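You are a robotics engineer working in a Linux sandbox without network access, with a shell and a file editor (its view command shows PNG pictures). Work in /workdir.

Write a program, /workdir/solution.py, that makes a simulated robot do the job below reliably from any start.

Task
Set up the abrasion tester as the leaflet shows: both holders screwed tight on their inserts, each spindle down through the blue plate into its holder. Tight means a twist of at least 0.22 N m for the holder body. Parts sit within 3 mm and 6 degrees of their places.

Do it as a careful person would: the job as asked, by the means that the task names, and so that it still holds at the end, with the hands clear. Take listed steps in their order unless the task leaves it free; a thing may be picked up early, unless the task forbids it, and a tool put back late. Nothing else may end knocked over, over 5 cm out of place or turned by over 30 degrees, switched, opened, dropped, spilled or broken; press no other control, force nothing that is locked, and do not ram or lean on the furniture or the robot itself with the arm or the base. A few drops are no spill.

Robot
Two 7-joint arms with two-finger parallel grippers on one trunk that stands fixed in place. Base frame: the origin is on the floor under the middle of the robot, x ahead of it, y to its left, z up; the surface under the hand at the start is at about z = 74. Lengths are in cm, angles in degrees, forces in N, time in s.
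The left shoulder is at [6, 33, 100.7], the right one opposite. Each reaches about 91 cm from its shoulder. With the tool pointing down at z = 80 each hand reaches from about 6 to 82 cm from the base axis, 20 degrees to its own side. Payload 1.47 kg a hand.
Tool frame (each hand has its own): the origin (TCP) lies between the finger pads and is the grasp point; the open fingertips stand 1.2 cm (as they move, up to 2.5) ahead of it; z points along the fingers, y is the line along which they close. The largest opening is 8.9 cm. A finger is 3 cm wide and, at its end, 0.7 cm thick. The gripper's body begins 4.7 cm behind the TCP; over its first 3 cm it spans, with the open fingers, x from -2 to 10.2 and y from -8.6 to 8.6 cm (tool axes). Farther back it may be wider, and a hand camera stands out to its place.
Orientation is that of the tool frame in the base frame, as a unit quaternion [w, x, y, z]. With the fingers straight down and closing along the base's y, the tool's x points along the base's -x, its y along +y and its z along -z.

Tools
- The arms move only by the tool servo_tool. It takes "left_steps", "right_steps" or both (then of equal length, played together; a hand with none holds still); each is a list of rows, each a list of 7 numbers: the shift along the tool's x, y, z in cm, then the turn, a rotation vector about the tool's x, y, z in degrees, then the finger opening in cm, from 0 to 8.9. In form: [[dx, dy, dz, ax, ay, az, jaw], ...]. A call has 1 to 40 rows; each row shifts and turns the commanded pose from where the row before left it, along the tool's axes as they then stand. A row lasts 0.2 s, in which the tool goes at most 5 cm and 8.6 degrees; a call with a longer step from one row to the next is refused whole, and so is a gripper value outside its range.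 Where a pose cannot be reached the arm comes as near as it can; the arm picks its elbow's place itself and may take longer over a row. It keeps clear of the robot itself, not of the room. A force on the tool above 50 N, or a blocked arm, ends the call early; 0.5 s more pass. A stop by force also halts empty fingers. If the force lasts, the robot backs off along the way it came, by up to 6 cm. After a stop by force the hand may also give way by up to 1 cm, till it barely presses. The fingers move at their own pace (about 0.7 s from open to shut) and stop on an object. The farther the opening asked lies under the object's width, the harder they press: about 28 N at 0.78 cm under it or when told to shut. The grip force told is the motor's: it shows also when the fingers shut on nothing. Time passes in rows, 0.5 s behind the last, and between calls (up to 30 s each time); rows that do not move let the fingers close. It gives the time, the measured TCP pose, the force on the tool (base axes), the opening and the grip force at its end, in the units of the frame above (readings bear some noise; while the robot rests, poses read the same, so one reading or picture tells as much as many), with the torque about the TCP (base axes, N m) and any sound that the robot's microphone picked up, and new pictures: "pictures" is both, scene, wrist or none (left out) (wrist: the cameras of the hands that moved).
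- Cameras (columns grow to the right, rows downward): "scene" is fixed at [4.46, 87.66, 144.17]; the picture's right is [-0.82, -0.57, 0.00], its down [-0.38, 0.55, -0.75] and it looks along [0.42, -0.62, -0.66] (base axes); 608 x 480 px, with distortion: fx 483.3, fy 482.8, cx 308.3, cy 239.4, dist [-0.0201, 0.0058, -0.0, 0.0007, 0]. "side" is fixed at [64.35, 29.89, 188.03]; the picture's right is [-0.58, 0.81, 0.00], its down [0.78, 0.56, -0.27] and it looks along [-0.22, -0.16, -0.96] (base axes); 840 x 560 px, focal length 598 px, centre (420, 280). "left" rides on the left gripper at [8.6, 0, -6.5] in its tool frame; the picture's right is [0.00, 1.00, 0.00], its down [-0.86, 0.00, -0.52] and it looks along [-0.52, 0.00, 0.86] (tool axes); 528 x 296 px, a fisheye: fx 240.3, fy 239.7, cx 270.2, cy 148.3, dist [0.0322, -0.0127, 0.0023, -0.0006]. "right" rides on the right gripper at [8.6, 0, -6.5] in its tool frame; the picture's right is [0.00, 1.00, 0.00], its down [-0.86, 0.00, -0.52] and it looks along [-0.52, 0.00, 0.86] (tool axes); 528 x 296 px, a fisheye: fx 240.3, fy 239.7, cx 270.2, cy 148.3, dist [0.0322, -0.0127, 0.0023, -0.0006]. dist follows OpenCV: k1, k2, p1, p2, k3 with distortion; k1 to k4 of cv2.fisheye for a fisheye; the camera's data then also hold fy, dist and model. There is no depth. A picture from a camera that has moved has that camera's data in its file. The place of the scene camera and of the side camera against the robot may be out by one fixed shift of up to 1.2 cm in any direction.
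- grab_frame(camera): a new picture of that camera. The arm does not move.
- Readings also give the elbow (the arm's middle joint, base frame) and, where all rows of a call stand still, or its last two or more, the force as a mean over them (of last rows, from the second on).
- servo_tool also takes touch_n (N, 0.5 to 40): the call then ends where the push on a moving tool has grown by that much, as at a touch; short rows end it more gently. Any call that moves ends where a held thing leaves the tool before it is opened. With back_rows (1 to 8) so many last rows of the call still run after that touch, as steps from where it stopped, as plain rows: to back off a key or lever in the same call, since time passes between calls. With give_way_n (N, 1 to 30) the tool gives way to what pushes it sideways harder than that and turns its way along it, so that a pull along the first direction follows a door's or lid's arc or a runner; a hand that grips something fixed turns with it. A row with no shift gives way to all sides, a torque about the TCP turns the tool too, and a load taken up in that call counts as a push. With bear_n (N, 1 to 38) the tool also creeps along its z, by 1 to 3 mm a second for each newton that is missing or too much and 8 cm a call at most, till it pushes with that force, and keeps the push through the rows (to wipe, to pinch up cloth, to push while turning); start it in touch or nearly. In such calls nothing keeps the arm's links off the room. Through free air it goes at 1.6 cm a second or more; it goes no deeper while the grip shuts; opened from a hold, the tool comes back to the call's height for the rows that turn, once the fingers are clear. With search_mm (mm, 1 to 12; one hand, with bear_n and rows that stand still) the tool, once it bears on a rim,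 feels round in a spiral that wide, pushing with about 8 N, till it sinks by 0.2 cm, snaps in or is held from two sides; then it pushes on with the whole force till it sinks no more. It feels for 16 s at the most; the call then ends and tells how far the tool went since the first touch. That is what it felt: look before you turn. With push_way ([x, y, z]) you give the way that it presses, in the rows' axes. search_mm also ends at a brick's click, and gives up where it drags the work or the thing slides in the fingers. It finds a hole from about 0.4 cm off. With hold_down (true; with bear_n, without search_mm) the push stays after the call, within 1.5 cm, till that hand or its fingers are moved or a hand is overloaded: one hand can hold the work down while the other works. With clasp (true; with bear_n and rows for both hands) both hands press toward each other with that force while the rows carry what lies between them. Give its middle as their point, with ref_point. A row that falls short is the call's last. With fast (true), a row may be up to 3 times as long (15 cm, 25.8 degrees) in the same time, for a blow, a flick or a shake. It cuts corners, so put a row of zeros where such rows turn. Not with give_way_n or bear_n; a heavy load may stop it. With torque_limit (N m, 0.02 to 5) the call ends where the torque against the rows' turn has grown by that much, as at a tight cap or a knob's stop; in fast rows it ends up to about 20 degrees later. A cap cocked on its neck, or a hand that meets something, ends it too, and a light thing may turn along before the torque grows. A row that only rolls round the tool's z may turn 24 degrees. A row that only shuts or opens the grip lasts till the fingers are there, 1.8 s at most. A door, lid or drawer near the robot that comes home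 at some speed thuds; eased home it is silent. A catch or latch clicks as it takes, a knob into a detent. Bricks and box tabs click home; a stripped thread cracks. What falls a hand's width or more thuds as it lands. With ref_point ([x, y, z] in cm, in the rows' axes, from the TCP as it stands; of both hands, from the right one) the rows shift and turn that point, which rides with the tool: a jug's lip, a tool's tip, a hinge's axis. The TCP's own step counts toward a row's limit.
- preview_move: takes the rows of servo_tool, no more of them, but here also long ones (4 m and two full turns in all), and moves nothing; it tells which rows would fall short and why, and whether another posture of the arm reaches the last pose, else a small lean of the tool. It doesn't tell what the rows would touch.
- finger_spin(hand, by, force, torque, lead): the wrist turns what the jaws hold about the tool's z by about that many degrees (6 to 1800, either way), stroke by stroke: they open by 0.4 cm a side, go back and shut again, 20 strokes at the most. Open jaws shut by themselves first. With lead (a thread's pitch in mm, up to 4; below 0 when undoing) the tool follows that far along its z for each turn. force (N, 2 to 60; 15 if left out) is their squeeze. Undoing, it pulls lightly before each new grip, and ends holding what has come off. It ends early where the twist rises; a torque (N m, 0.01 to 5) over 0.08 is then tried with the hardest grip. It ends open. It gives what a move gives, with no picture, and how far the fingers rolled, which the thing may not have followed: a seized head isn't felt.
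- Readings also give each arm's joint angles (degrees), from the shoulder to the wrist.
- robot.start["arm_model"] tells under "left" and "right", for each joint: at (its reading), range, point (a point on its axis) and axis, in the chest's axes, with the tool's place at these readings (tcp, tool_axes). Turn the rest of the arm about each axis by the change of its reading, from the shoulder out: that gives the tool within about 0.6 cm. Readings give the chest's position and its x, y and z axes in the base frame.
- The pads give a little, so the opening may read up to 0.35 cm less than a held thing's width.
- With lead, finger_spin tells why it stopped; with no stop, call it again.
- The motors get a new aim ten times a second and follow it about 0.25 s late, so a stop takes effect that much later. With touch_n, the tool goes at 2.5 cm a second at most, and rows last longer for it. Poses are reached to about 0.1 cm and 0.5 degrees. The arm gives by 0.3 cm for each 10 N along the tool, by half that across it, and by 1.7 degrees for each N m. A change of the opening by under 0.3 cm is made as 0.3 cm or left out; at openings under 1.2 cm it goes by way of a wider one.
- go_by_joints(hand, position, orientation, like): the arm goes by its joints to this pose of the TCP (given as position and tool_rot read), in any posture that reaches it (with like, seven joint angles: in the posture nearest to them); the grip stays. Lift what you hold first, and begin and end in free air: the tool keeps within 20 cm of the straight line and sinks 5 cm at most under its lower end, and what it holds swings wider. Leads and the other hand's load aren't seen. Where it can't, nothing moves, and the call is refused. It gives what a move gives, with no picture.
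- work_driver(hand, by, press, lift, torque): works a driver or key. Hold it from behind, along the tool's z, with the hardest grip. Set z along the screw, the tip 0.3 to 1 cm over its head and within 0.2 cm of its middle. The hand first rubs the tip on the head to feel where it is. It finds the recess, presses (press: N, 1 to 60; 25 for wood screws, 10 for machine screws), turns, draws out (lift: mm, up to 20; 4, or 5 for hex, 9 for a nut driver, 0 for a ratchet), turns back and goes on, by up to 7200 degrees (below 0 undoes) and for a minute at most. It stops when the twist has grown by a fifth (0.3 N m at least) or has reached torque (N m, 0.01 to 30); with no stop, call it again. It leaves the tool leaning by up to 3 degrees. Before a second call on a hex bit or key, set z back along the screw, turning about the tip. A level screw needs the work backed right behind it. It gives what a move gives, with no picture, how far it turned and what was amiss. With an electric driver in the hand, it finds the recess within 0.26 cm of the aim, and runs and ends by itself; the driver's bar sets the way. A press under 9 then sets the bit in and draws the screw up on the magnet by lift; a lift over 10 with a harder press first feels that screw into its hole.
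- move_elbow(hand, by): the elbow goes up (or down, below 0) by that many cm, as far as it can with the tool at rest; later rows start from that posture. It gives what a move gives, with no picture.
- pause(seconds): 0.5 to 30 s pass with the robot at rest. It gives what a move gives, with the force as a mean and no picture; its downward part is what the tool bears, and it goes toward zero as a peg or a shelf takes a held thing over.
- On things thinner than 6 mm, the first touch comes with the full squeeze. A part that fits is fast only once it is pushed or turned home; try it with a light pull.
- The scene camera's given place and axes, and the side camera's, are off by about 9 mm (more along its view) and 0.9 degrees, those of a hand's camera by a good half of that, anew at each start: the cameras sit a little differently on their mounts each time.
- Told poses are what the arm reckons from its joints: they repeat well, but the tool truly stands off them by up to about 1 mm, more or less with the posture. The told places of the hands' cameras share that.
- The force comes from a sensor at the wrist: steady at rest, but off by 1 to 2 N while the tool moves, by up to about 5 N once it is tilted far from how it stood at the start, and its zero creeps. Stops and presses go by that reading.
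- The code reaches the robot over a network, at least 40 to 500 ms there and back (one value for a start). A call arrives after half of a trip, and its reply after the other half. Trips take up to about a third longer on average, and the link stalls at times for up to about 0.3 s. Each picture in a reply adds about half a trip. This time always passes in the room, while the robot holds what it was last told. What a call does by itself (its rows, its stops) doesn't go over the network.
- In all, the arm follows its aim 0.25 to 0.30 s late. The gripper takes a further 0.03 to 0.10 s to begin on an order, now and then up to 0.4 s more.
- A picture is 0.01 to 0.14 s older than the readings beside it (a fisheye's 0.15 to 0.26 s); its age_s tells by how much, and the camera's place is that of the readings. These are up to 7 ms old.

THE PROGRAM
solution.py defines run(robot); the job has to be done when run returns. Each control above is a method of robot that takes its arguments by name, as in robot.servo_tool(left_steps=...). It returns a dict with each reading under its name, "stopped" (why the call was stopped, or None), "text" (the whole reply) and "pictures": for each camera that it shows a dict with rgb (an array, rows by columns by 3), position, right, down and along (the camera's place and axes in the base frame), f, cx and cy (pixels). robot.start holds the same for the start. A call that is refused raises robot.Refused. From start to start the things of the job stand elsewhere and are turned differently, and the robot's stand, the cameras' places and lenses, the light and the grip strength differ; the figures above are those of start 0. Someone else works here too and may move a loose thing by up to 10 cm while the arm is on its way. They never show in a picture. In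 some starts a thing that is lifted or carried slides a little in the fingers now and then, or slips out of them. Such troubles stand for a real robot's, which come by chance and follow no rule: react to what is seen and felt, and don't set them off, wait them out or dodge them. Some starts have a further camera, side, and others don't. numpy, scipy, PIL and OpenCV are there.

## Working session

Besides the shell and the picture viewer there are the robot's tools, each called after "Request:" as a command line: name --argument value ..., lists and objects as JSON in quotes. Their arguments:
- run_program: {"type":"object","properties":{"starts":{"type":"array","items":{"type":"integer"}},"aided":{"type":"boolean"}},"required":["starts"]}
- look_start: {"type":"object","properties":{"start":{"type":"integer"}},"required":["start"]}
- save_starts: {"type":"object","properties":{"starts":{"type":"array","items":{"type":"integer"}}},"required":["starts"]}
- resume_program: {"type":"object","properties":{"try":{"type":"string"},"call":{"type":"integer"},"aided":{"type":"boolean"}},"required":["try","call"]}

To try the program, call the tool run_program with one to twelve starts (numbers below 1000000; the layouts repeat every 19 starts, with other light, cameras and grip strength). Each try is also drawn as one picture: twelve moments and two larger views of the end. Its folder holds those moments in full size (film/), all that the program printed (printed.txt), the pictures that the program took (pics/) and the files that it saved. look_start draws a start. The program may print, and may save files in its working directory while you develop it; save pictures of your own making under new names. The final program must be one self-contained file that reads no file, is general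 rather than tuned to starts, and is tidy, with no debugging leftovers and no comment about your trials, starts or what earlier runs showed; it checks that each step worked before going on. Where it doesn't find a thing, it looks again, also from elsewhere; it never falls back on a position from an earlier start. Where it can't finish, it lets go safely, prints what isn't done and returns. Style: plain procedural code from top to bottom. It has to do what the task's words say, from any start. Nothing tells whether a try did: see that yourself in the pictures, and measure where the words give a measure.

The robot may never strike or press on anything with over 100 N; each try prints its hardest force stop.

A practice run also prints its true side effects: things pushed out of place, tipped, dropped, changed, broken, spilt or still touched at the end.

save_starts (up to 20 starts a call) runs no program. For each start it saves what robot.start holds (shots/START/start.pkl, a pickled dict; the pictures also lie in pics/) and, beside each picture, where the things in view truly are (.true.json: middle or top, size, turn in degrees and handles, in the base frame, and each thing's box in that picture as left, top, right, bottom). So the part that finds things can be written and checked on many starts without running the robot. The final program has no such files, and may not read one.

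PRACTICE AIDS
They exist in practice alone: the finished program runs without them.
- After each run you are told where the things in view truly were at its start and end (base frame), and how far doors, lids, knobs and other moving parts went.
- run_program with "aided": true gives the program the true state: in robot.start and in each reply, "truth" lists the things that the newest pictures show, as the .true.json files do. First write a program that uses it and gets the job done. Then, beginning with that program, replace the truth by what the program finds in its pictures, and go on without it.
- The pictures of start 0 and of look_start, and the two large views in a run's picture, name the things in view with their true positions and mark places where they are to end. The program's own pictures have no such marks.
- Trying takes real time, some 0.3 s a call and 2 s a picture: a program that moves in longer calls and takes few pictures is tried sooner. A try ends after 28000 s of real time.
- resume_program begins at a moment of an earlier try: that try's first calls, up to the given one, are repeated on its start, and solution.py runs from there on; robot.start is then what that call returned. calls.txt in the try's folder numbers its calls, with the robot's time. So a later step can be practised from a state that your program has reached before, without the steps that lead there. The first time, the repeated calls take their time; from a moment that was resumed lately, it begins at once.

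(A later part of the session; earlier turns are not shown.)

```bash
cd /workdir && cat motion.py
```

```text
import itertools

import cv2
import numpy as np
from scipy.ndimage import gaussian_filter1d, maximum_filter1d
from scipy.optimize import least_squares
from scipy.spatial.transform import Rotation

HANDS = ("left", "right")
BENCH = 74.0
BENCH_MIDDLE = (60, 17)
BENCH_HALF_SIZE = (44, 68)

# Per kind of part (cm): the width that is gripped, the height of the fingertips over the
# part's foot, how much wider the fingers open, and the part's radius and height.
PARTS = {
    "ring": dict(width=0.8, tips=0.2, spare=1.7, radius=6.0, height=1.4),
    "cup": dict(width=4.8, tips=0.2, spare=1.6, radius=2.4, height=1.4),
    "insert": dict(width=1.2, tips=0.75, spare=1.6, radius=1.9, height=1.9),
    "body": dict(width=2.1, tips=2.05, spare=1.6, radius=2.2, height=3.3),
    "ball": dict(width=1.9, tips=0.25, spare=1.4, radius=0.95, height=1.9),
    "plate": dict(width=1.6, tips=0.8, spare=1.8, radius=14.4, height=3.2),
    "spindle": dict(width=0.8, tips=6.7, spare=1.7, radius=1.0, height=9.6),
    "weight": dict(width=5.0, tips=0.3, spare=1.6, radius=2.5, height=2.7),
}

# For a part that lies in any way: the width that is gripped, how far up its axis the pads may meet
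# it, and the slant (degrees) from which it still falls back on its foot.
RESCUES = {
    "ring": (0.8, [0.85], 10), "cup": (4.8, [0.75], 55), "insert": (3.8, [0.3], 50), "body": (4.3, [1.3], 30),
    "ball": (1.9, [0.95], 180), "plate": (1.6, [2.2], 10), "spindle": (0.8, [8.2, 9.2, 3.2, 1.2], 0), "weight": (5.0, [1.35], 30),
}

# The tester's base in its own frame: origin on the bench under its middle, x along its
# length, y toward the three pins.
DISCS = [(7.8, -2.0), (-7.8, -2.0)]
BALL_CUPS = [(11.2, 5.7), (-11.2, 5.7), (0.0, -4.0)]
PINS = [(5.5, 6.0), (-5.5, 6.0), (0.0, 4.7)]
CRANKS = [(x + 0.7, y) for x, y in PINS]
BUSHINGS = [(7.8, -2.9), (-7.8, -2.9)]

# The leaflet's steps: the part, the thing that it goes on, its places in that thing's frame, and
# three heights over the bench: of its foot in place, of the first thing that the foot can meet
# on the way down, and of a ledge that the fingertips cannot pass.
STEPS = [
    ("ring", "base", DISCS, 3.4, 5.5, 4.8),
    ("cup", "base", DISCS, 4.8, 4.8, 0),
    ("insert", "cup", [(0, 0)], 5.1, 6.2, 6.35),
    ("body", "cup", [(0, 0)], 5.9, 7.0, 0),
    ("ball", "base", BALL_CUPS, 7.65, 8.4, 8.45),
    ("plate", "base", [(0, 0.9)], 9.6, 10.8, 0),
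    ("spindle", "plate", BUSHINGS, 7.7, 12.2, 0),
    ("weight", "plate", BUSHINGS, 13.85, 17.3, 0),
]

COUNTS = dict(leaflet=1, stand=1, plate=1, ring=2, weight=2, cup=2, body=2, insert=2, ball=3)
SOCKETS = (4.0, 8.6)
STAND_TOP = 0.6
RING_WALL = 5.6
PARKED_JOINTS = [-51, -20, 0, 120, 0, 80, 0]
HANDLE_LENGTH = 5.2
GRIP_GIVE = 1.0
SWEEP_SHIFTS = (0, 6, -6)
TOLERANCES = dict(ring=0.5, cup=0.22, body=0.7, ball=1.0)
SHOULDER = 1.95
THREAD_TRAVEL = 0.35
TIGHT = 0.27
AWKWARD = 18
UPRIGHT = Rotation.identity()
LEANS = (0, 7, -7, 12, -15, 16, 22, -22, 30, -30, 37, 45, 52, 60)

state = {}


class Trouble(Exception):
    """A step went wrong in a way that may be tried again."""


class GiveUp(Exception):
    """The job cannot be finished."""


# ---------------------------------------------------------------- arms

def command(name, **arguments):
    try:
        state["reply"] = getattr(state["robot"], name)(**arguments)
    except state["robot"].Refused as refusal:
        raise Trouble(f"the robot refused a move ({refusal})")
    return state["reply"]


def reading(hand, name):
    return np.array(state["reply"][f"{hand}_{name}"], float)


def tool_pose(hand):
    w, x, y, z = reading(hand, "tool_rot")
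    return reading(hand, "position"), Rotation.from_quat([x, y, z, w])


def wrap(angle):
    return (angle + 180) % 360 - 180


def about_z(angle):
    return Rotation.from_euler("z", angle, degrees=True)


def attitude(yaw, lean=0.0):
    """Fingers down, the camera on the side given by yaw, the fingers leaning toward that side."""
    return Rotation.from_euler("ZYX", [yaw, -lean, 180], degrees=True)


def yaw_and_lean(hand):
    x, y, z = tool_pose(hand)[1].as_matrix().T
    return np.degrees(np.arctan2(y[0], -y[1])), np.degrees(np.arctan2(x[2], -z[2]))


def shoulder(hand):
    return np.array(state["robot"].start["arm_model"][hand]["point"][0]) + state["robot"].start["chest position"]


def bearing(hand, position):
    """Direction from the shoulder; the wrist is in the middle of its range at this yaw."""
    away = position - shoulder(hand)
    return np.degrees(np.arctan2(away[1], away[0]))


def unit_across(vector, axis):
    across = vector - (vector @ axis) * axis
    return across / (np.linalg.norm(across) + 1e-9)


def wrist_joint(hand, position, rotation):
    axis = rotation.apply([0, 0, 1])
    back = position - 24.7 * axis
    return back + 7.6 * unit_across(shoulder(hand) - back, axis)


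def stretch(hand, position, rotation):
    """Distance from the shoulder to the wrist joint; the straight arm measures 64.9."""
    return np.linalg.norm(wrist_joint(hand, position, rotation) - shoulder(hand))


def fingertip(gap):
    """How far the fingertips stand ahead of the TCP at this opening."""
    return np.sqrt(5.5 ** 2 - (gap / 2 - 0.9) ** 2) - 3.0


def play(hand, rows, **options):
    """Sends rows (without their finger opening) in as many calls as it takes."""
    rows = [[*map(float, row), state["jaw"][hand]] for row in rows]
    for first in range(0, len(rows), 40):
        reply = command("servo_tool", **{hand + "_steps": rows[first:first + 40]}, **options)
        if reply["stopped"]:
            break
    return reply["stopped"]


def still(count):
    return [[0] * 6] * count


def set_jaw(hand, opening):
    state["jaw"][hand] = float(np.clip(opening, 0, 8.9))
    play(hand, still(4))


def path_to(hand, position, yaw, lean, pace):
    """Poses from here to there; the wrist turns the way that stays inside its range."""
    here, (yaw_now, lean_now) = reading(hand, "position"), yaw_and_lean(hand)
    wrist = reading(hand, "joint angles")[6] * (1 if hand == "left" else -1) + bearing(hand, here)
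    yaw_now = wrist + wrap(yaw_now - wrist)
    yaw = bearing(hand, position) + wrap(yaw - bearing(hand, position))
    count = int(max(np.linalg.norm(position - here) / pace, np.hypot(yaw - yaw_now, lean - lean_now) / 7.5)) + 1
    return [(here + t * (position - here), attitude(yaw_now + t * (yaw - yaw_now), lean_now + t * (lean - lean_now)))
            for t in np.arange(1, count + 1) / count]


def holds(hand, width):
    return abs(reading(hand, "finger_gap") - width) < 0.35 and reading(hand, "grasp_force") > 5


def lose_hold(hand):
    """Notes that the hand's part is loose again, about where it was held."""
    thing, state["held"][hand] = state["held"][hand], None
    position, rotation = tool_pose(hand)
    foot = position + rotation.apply(thing["grip"]["in_tool"])
    thing.update(at=np.r_[foot[:2], BENCH], yaw=thing["yaw"] + yaw_and_lean(hand)[0] - thing["grip"]["take_yaw"], tilt=UPRIGHT)


def follow(hand, poses, touch=None, slack=1.0):
    """Takes the hand through these poses; with touch, tells whether it met something."""
    rows = [[*r0.inv().apply(p1 - p0), *(r0.inv() * r1).as_rotvec(degrees=True)]
            for (p0, r0), (p1, r1) in zip([tool_pose(hand)] + poses, poses)]
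    stopped = play(hand, rows + still(1), **({"touch_n": touch} if touch else {}))
    thing, position = state["held"][hand], reading(hand, "position")
    if thing and not holds(hand, thing["grip"]["width"]):
        lose_hold(hand)
        raise Trouble(f"the {thing['kind']} slipped out")
    if stopped and touch:
        return True
    if stopped or np.linalg.norm(position - poses[-1][0]) > slack:
        raise Trouble(f"the {hand} arm did not get to {poses[-1][0].round()}")
    return False


def move(hand, position, yaw=None, lean=None, pace=4.0, touch=None):
    """Moves in a straight line, by pace (cm) a row."""
    if yaw is None:
        yaw, lean = yaw_and_lean(hand)
    return follow(hand, path_to(hand, np.array(position, float), yaw, lean, pace), touch)


def rise(hand, by, pace=2.0):
    move(hand, reading(hand, "position") + [0, 0, by], pace=pace)


def settle(hand, position, yaw, lean, pace=4.0):
    """Moves, then takes out what the arm's own error has left."""
    for _ in range(4):
        here, rotation = tool_pose(hand)
        if np.linalg.norm(here - position) < 0.06 and (rotation.inv() * attitude(yaw, lean)).magnitude() < 0.006:
            break
        move(hand, position, yaw, lean, pace)


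def nudge(hand, shift, tilt=(0, 0, 0), spin=0.0, count=1, **options):
    """Shifts and tilts the commanded pose (base axes) and rolls the tool, keeping any push."""
    into_tool = tool_pose(hand)[1].inv()
    row = np.r_[into_tool.apply(shift), into_tool.apply(tilt)[:2], spin] / count
    return play(hand, [row] * count + still(3), **options)


# ---------------------------------------------------------------- keeping clear

def things_of(kind):
    return [thing for thing in state["things"] if thing["kind"] == kind]


def orientation(thing):
    return thing.get("tilt", UPRIGHT) * about_z(thing["yaw"])


def axis_of(thing):
    return orientation(thing).apply([0, 0, 1])


def slant(thing):
    return np.degrees(np.arccos(np.clip(axis_of(thing)[2], -1, 1)))


def placed_at(thing, points):
    """Points of a thing's own frame in the robot's frame."""
    return orientation(thing).apply(np.array(points, float)) + thing["at"]


def block(thing, x, y, half_x, half_y, radius, height):
    """An upright obstacle with a rounded rectangle as its plan."""
    return [*placed_at(thing, [x, y, height]), thing["yaw"], half_x, half_y, radius]


def blocks_of(thing):
    kind = thing["kind"]
    if slant(thing) > 1:
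        radius, height = PARTS[kind]["radius"], PARTS[kind]["height"]
        return [[*placed_at(thing, [0, 0, z])[:2], placed_at(thing, hull(kind))[:, 2].max(), 0, 0, 0, radius]
                for z in np.linspace(0, height, 6)]
    if kind == "base":
        return ([block(thing, 0, 0, 15.8, 9.3, 0, 3.4)] + [block(thing, x, y, 0, 0, 5.2, 4.8) for x, y in DISCS]
                + [block(thing, x, y, 0, 0, 1.3, 8.4) for x, y in BALL_CUPS]
                + [block(thing, x, y, 0, 0, 1.5, 9.1) for x, y in CRANKS]
                + [block(thing, x, y, 0, 0, 0.6, 10.8) for x, y in PINS])
    if kind == "stand":
        return [block(thing, 0, 0, 11.2, 2.8, 0, STAND_TOP)] + [block(thing, x, 0, 0, 0, 1.3, 3.6) for x in SOCKETS]
    if kind == "leaflet":
        return [block(thing, (17.3 + k) / 2, 0, (16.7 - k) / 2, 22, 0, 1.8 * (k + 1)) for k in range(16)]
    if kind == "plate":
        return ([block(thing, 0, 0, 12.8, 6.6, 0, 0.5), block(thing, 0, 0, 2.6, 0.8, 0, 3.2)]
                + [block(thing, x, -2.9, 0, 0, 1.2, 2.6) for x in (-7.8, 7.8)])
    if kind == "spindle":
        return [block(thing, 0, 0, 0, 0, 1.0, 6.2), block(thing, 0, 0, 0, 0, 0.42, 9.6)]
    return [block(thing, 0, 0, 0, 0, PARTS[kind]["radius"], PARTS[kind]["height"])]


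def obstacles(without=None):
    found = [b for thing in state["things"] if thing is not without for b in blocks_of(thing)]
    return np.array(found + [[*shoulder(hand)[:2], 135, 0, 0, 0, 12] for hand in HANDS])


def grid(xs, ys, zs):
    return np.array(list(itertools.product(xs, ys, zs)), float)


def finger_points(gap, side):
    sections = [(0, 1.5, 0.7), (0.9, 1.5, 0.7), (1.7, 1.5, 1.4), (3, 1.5, 1.4), (4, 2, 3.3), (5.5, 2, 3.6), (7, 2, 4.2)]
    return np.vstack([grid(np.linspace(-wide, wide, 5), side * (gap / 2 + np.linspace(0, thick, 3)), [fingertip(gap) - back])
                      for back, wide, thick in sections])


def gripper_points(gap):
    """Points on the fingers, the housing and the camera, in the tool frame."""
    around = np.radians(np.arange(0, 360, 9))
    housing = [np.c_[size * 5.2 * np.cos(around), size * 6.2 * np.sin(around), np.full(40, z)]
               for size, z in ((0.55, -7.6), (0.7, -7.6), (0.85, -7.6), *[(1, z) for z in (-7.6, -8.6, -10, -12, -14, -17, -20)])]
    camera = grid(np.linspace(3, 10.4, 6), np.linspace(-2.2, 2.2, 4), (-4.7, -8, -11))
    return np.vstack([finger_points(gap, 1), finger_points(gap, -1), *housing, camera])


def with_wrist(hand, position, rotation, points):
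    """Points of the tool frame in the robot's frame, and the underside of the wrist joint."""
    underside = grid(*[np.linspace(-4, 4, 5)] * 2, [-6]) + wrist_joint(hand, position, rotation)
    return np.vstack([rotation.apply(points) + position, underside])


def load_points(kind, grip):
    """The outline of a held part, in the tool frame; the plate counts as a disc."""
    points = np.vstack([circle(radius, 0)[:, 0] for radius in (14.4, 10, 5)]) if kind == "plate" else hull(kind)
    return grip["in_tool"] + attitude(0, grip["lean"]).inv().apply(points)


def distances_in_plan(points, blocks):
    offset = points[:, None, :2] - blocks[:, :2]
    cos, sin = np.cos(np.radians(blocks[:, 3])), np.sin(np.radians(blocks[:, 3]))
    along = np.maximum(abs(offset[..., 0] * cos + offset[..., 1] * sin) - blocks[:, 4], 0)
    across = np.maximum(abs(offset[..., 1] * cos - offset[..., 0] * sin) - blocks[:, 5], 0)
    return np.hypot(along, across) - blocks[:, 6]


def clearances(points, blocks):
    """Least distance of the points from each block."""
    return np.maximum(distances_in_plan(points, blocks), points[:, 2:] - blocks[:, 2]).min(0)


def clear_height(hand, position, rotation):
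    """The least height of the TCP at which the hand and its load pass over everything at that place."""
    thing = state["held"][hand]
    points = gripper_points(state["jaw"][hand])
    points = with_wrist(hand, position, rotation, np.vstack([points, load_points(thing["kind"], thing["grip"])]) if thing else points)
    blocks = obstacles(without=thing)[:-len(HANDS)]
    lacking = np.max(blocks[:, 2] - points[:, 2:], where=distances_in_plan(points, blocks) < 1.8, initial=BENCH - points[:, 2].min())
    return position[2] + lacking + 1.8


def upright(start, height, rotation):
    """Poses straight up or down from a place, and a short rest at the end."""
    count = int(abs(height - start[2]) / 2) + 1
    return [(np.r_[start[:2], z], rotation) for z in [*np.linspace(start[2], height, count + 1)[1:], height]]


def travel(hand, position, yaw, lean, pace=4.0):
    """Goes up, across and down, clear of all things; a load is carried no higher than it has to be."""
    here, rotation = tool_pose(hand)
    path = [(here, rotation)] + path_to(hand, np.r_[position[:2], here[2]], yaw, lean, pace)
    lowest = here[2] if state["held"][hand] else max(min(here[2], BENCH + 17), position[2])
    heights = np.array([max(lowest, clear_height(hand, *pose)) for pose in path])
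    heights[[0, -1]] = np.maximum(heights[[0, -1]], [here[2], position[2]])
    heights = maximum_filter1d(heights, 3)
    heights = np.minimum(np.maximum.accumulate(heights), np.maximum.accumulate(heights[::-1])[::-1])
    heights = np.max(heights - 2.5 * abs(np.arange(len(path))[:, None] - np.arange(len(path))), axis=1)
    across = [(np.r_[p[:2], height], r) for (p, r), height in zip(path[1:], heights[1:])]
    follow(hand, upright(here, heights[0], rotation) + across + across[-1:], slack=4.0)
    if abs(reading(hand, "joint angles")[2]) > 25:
        command("move_elbow", hand=hand, by=30)
    if np.linalg.norm(reading(hand, "position") - position) > 0.5:
        move(hand, position, yaw, lean, pace=2.0)


def arm_astray(hand, by):
    """Tells if the elbow has sunk by that much, or the wrist has twisted over."""
    joints = reading(hand, "joint angles")
    return abs(joints[2]) > by or abs(joints[4]) > by + 20 or joints[5] < 10


def park(hand):
    """Takes the hand to its own side of the bench, out of the other arm's way, with the elbow up."""
    spot = shoulder(hand) + [24, 30 if hand == "left" else -30, 2]
    if np.linalg.norm(reading(hand, "position") - spot) > 3:
        travel(hand, spot, bearing(hand, spot), 0)
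    if arm_astray(hand, 20):
        x, y, z, w = attitude(bearing(hand, spot)).as_quat().tolist()
        command("go_by_joints", hand=hand, position=spot.tolist(), orientation=[w, x, y, z], like=PARKED_JOINTS)


def take_turn(hand):
    park(HANDS[1 - HANDS.index(hand)])
    if arm_astray(hand, 50):
        park(hand)


# ---------------------------------------------------------------- choosing grips

def make_grip(hand, width, pad, height, aside, lean, take_lean):
    """The spot `pad` of the tool frame meets the part `height` up its axis and `aside` from it.

    The part is taken at take_lean and stands upright when the tool has the lean `lean`."""
    in_tool = np.add(pad, [0, aside, 0]) + attitude(0, lean).inv().apply([0, 0, -height])
    return dict(hand=hand, width=width, pad=np.array(pad), height=height, aside=aside, lean=lean, take_lean=take_lean, in_tool=in_tool)


def take_position(thing, grip, yaw):
    rotation, axis = attitude(yaw, grip["take_lean"]), axis_of(thing)
    across = unit_across(rotation.apply([0, 1, 0]), axis)
    return thing["at"] + grip["height"] * axis - grip["aside"] * across - rotation.apply(grip["pad"])


def release_point(kind, goal):
    """Where the part's foot is when the fingers let go: in its place, or as deep as the ledge lets them."""
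    return np.r_[goal["at"][:2], max(goal["at"][2], goal["ledge"] - PARTS[kind]["tips"])]


def swept_points(kind, width):
    return np.vstack([gripper_points(width + extra) for extra in (0, PARTS[kind]["spare"])])


def pose_cost(hand, position, yaw, lean, points, blocks):
    """How awkward this pose of the hand is; infinite if it cannot be taken."""
    rotation = attitude(yaw, lean)
    reach = [stretch(hand, position + [0, 0, up], rotation) for up in (0, 14)]
    turn = abs(wrap(yaw - bearing(hand, position)))
    if reach[0] > 63.7 or reach[1] > 64.8 or min(reach) < 17 or turn > 170:
        return np.inf
    points = with_wrist(hand, position, rotation, points)
    lowest = points[:, 2].min()
    gaps = clearances(points, blocks[(blocks[:, 2] > lowest) & (distances_in_plan(position[None], blocks)[0] < 35)])
    if lowest < BENCH + 0.1 or np.any(gaps < -0.25):
        return np.inf
    failed = sum(3 / (1 + (wrap(yaw - tried_yaw) / 40) ** 2 + ((lean - tried_lean) / 40) ** 2)
                 for arm, place, tried_yaw, tried_lean in state["misses"] if arm == hand and np.linalg.norm((place - position)[:2]) < 4)
    return (3 * np.sum(np.maximum(1.5 - gaps, 0) ** 2) + 300 * np.sum(np.maximum(0.12 - gaps, 0)) + 0.4 * max(max(reach) - 59, 0)
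            + 0.2 * max(28 - min(reach), 0) + (turn / 150) ** 4 + turn / 600 + 0.6 * max(turn - 150, 0) + failed)


def leaving_costs(thing, grip, goal, yaws):
    """For each yaw, how awkward it is to set the part in its place with this grip."""
    blocks, points = obstacles(without=thing), swept_points(thing["kind"], grip["width"])
    blocks = blocks[np.hypot(*(blocks[:, :2] - goal["at"][:2]).T) > 1]
    positions = [release_point(thing["kind"], goal) - attitude(yaw, grip["lean"]).apply(grip["in_tool"]) for yaw in yaws]
    return np.array([pose_cost(grip["hand"], position, yaw, grip["lean"], points, blocks) for position, yaw in zip(positions, yaws)])


def ways_to_hold(thing, width):
    """The width between the fingers, how far from the part's axis they meet, and the yaws that will do."""
    x, y, _ = axis_of(thing)
    around = np.arange(0, 360, 10) + np.degrees(np.arctan2(y, x))
    if thing["kind"] == "plate":
        return [(width, 0, thing["yaw"] + np.array([0, 180])), (HANDLE_LENGTH, 0, thing["yaw"] + np.array([90, 270]))]
    return [(width, aside, around) for aside in ((RING_WALL, -RING_WALL) if thing["kind"] == "ring" else (0,))]


def upright_grip(thing, goal):
    """The best grip with which a standing part goes straight to the goal."""
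    kind, best = thing["kind"], dict(cost=np.inf)
    blocks = obstacles(without=thing)
    blocks = blocks[np.hypot(*(blocks[:, :2] - thing["at"][:2]).T) > 1]
    for lean, hand, (width, aside, yaws) in itertools.product((0, 12, 20, 28, 36), HANDS, ways_to_hold(thing, PARTS[kind]["width"])):
        handicap = (lean / 10) ** 1.5 + 5 * (width == HANDLE_LENGTH)
        if handicap > best["cost"]:
            continue
        from_corner = 1.5 if lean == 0 or kind in ("plate", "spindle") else 1.0
        height = PARTS[kind]["tips"] + from_corner * np.sin(np.radians(lean))
        grip = make_grip(hand, width, [from_corner - 1.5, 0, fingertip(width)], height, aside, lean, lean)
        points = swept_points(kind, width)
        taking = np.array([pose_cost(hand, take_position(thing, grip, yaw), yaw, lean, points, blocks) for yaw in yaws])
        if np.isinf(taking.min()):
            continue
        later = yaws + goal["yaw"] - thing["yaw"] if kind == "plate" else yaws
        leaving = leaving_costs(thing, grip, goal, later)
        first, second = [np.argmin(taking + leaving)] * 2 if kind == "plate" else (taking.argmin(), leaving.argmin())
        cost = handicap + taking[first] + leaving[second]
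        if cost < best["cost"]:
            best = dict(grip, cost=cost, take_yaw=yaws[first], leave_yaw=later[second])
    return best


def all_grips(thing):
    """The ways to take a part as it lies, each at its best yaw and with the cost of taking it so."""
    kind, axis, blocks = thing["kind"], axis_of(thing), obstacles(without=thing)
    girth, heights, _ = RESCUES[kind]
    sideways = (0,) if kind in ("ring", "plate", "spindle") else (0, 0.5, -0.5, 1, -1)
    grips = {}
    for width, aside, yaws in ways_to_hold(thing, girth):
        points = swept_points(kind, width)
        for yaw, take_lean in itertools.product(yaws, LEANS):
            forward, across, up = about_z(-yaw).apply(axis)
            askew, lean = np.degrees(np.arcsin(abs(across))), wrap(take_lean + np.degrees(np.arctan2(forward, up)))
            if askew > 21 or (kind in ("ring", "plate") and not -20 < lean < 40):
                continue
            for hand, height, x, depth in itertools.product(HANDS, heights, sideways, (1.3, 0.7, 0.45, 0.25)):
                cost = (askew / 9) ** 2 + (take_lean / 35) ** 2 + abs(x) + 0.6 / depth + 3 * (width == HANDLE_LENGTH or height != heights[0])
                alike = hand, height, round(lean / 7)
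                to_beat = grips.get(alike, dict(cost=np.inf))["cost"]
                if cost < to_beat:
                    grip = make_grip(hand, width, [x, 0, fingertip(width) - depth], height, aside, lean, take_lean)
                    cost += pose_cost(hand, take_position(thing, grip, yaw), yaw, take_lean, points, blocks)
                    if cost < to_beat:
                        grips[alike] = dict(grip, cost=cost, take_yaw=yaw)
    return list(grips.values())


def lying_spindle_grip(thing, goal, grips):
    """The best grip with which a lying spindle can be stood straight into its place."""
    best, yaws = dict(cost=np.inf), np.arange(0, 360, 10)
    for grip in grips:
        if -45 < grip["lean"] < 92 and grip["height"] > 8:
            leaving = leaving_costs(thing, grip, goal, yaws)
            cost = grip["cost"] + leaving.min() + (grip["lean"] / 45) ** 2
            if cost < best["cost"]:
                best = dict(grip, cost=cost, leave_yaw=yaws[leaving.argmin()])
    return best


def free_spots(thing):
    """The roomiest places on the bench that lie between the parts' first places, central ones first."""
    spots = np.array([(a + b) / 2 for a, b in itertools.combinations_with_replacement(state["first places"], 2)])
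    room = distances_in_plan(spots, obstacles(without=thing)).min(1) - PARTS[thing["kind"]]["radius"] - 4 * (thing["kind"] == "spindle")
    merit = np.minimum(room, 6) - 10 * (room < 1) - np.hypot(spots[:, 0] - 50, spots[:, 1]) / 12
    chosen = []
    for spot in spots[np.argsort(-merit)]:
        if all(np.linalg.norm(spot - other) > 8 for other in chosen):
            chosen.append(spot)
    return chosen[:5]


def slant_cost(kind, degrees):
    """What it means to leave a part on the bench at this slant: a spindle can only lie, the rest should stand."""
    if kind == "spindle":
        return abs(degrees - 90) / 3
    return 0 if kind == "ball" else degrees / 12 + 8 * (degrees > RESCUES[kind][2])


def aside_grip(thing, grips):
    """The best grip, spot and pose with which a part is set on the bench, as near to upright as it can be."""
    kind, best = thing["kind"], dict(cost=np.inf)
    blocks, spots = obstacles(without=thing), free_spots(thing)
    options = [(grip["cost"] + slant_cost(kind, abs(wrap(grip["lean"] - lean))) + (lean / 35) ** 2, k, lean)
               for k, grip in enumerate(grips) for lean in (*LEANS, np.clip(grip["lean"], -30, 60))]
    for least, k, lean in sorted(options):
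        if least > best["cost"] - 0.5:
            break
        grip = grips[k]
        points, load = swept_points(kind, grip["width"]), load_points(kind, grip)
        lowest_of_load, lowest_of_hand = (attitude(0, lean).apply(p)[:, 2].min() for p in (load, points))
        drop = max(lowest_of_load - lowest_of_hand + 0.15, 0)
        for (rank, spot), yaw in itertools.product(enumerate(spots), range(0, 360, 20)):
            position = np.r_[(spot - attitude(yaw, lean).apply(load.mean(0)))[:2], BENCH + 0.15 - min(lowest_of_load, lowest_of_hand)]
            cost = least + 4 * drop + 0.2 * rank + pose_cost(grip["hand"], position, yaw, lean, points, blocks)
            if cost < best["cost"]:
                best = dict(grip, cost=cost, leave_yaw=yaw, leave_lean=lean, leave_position=position)
    return best
```

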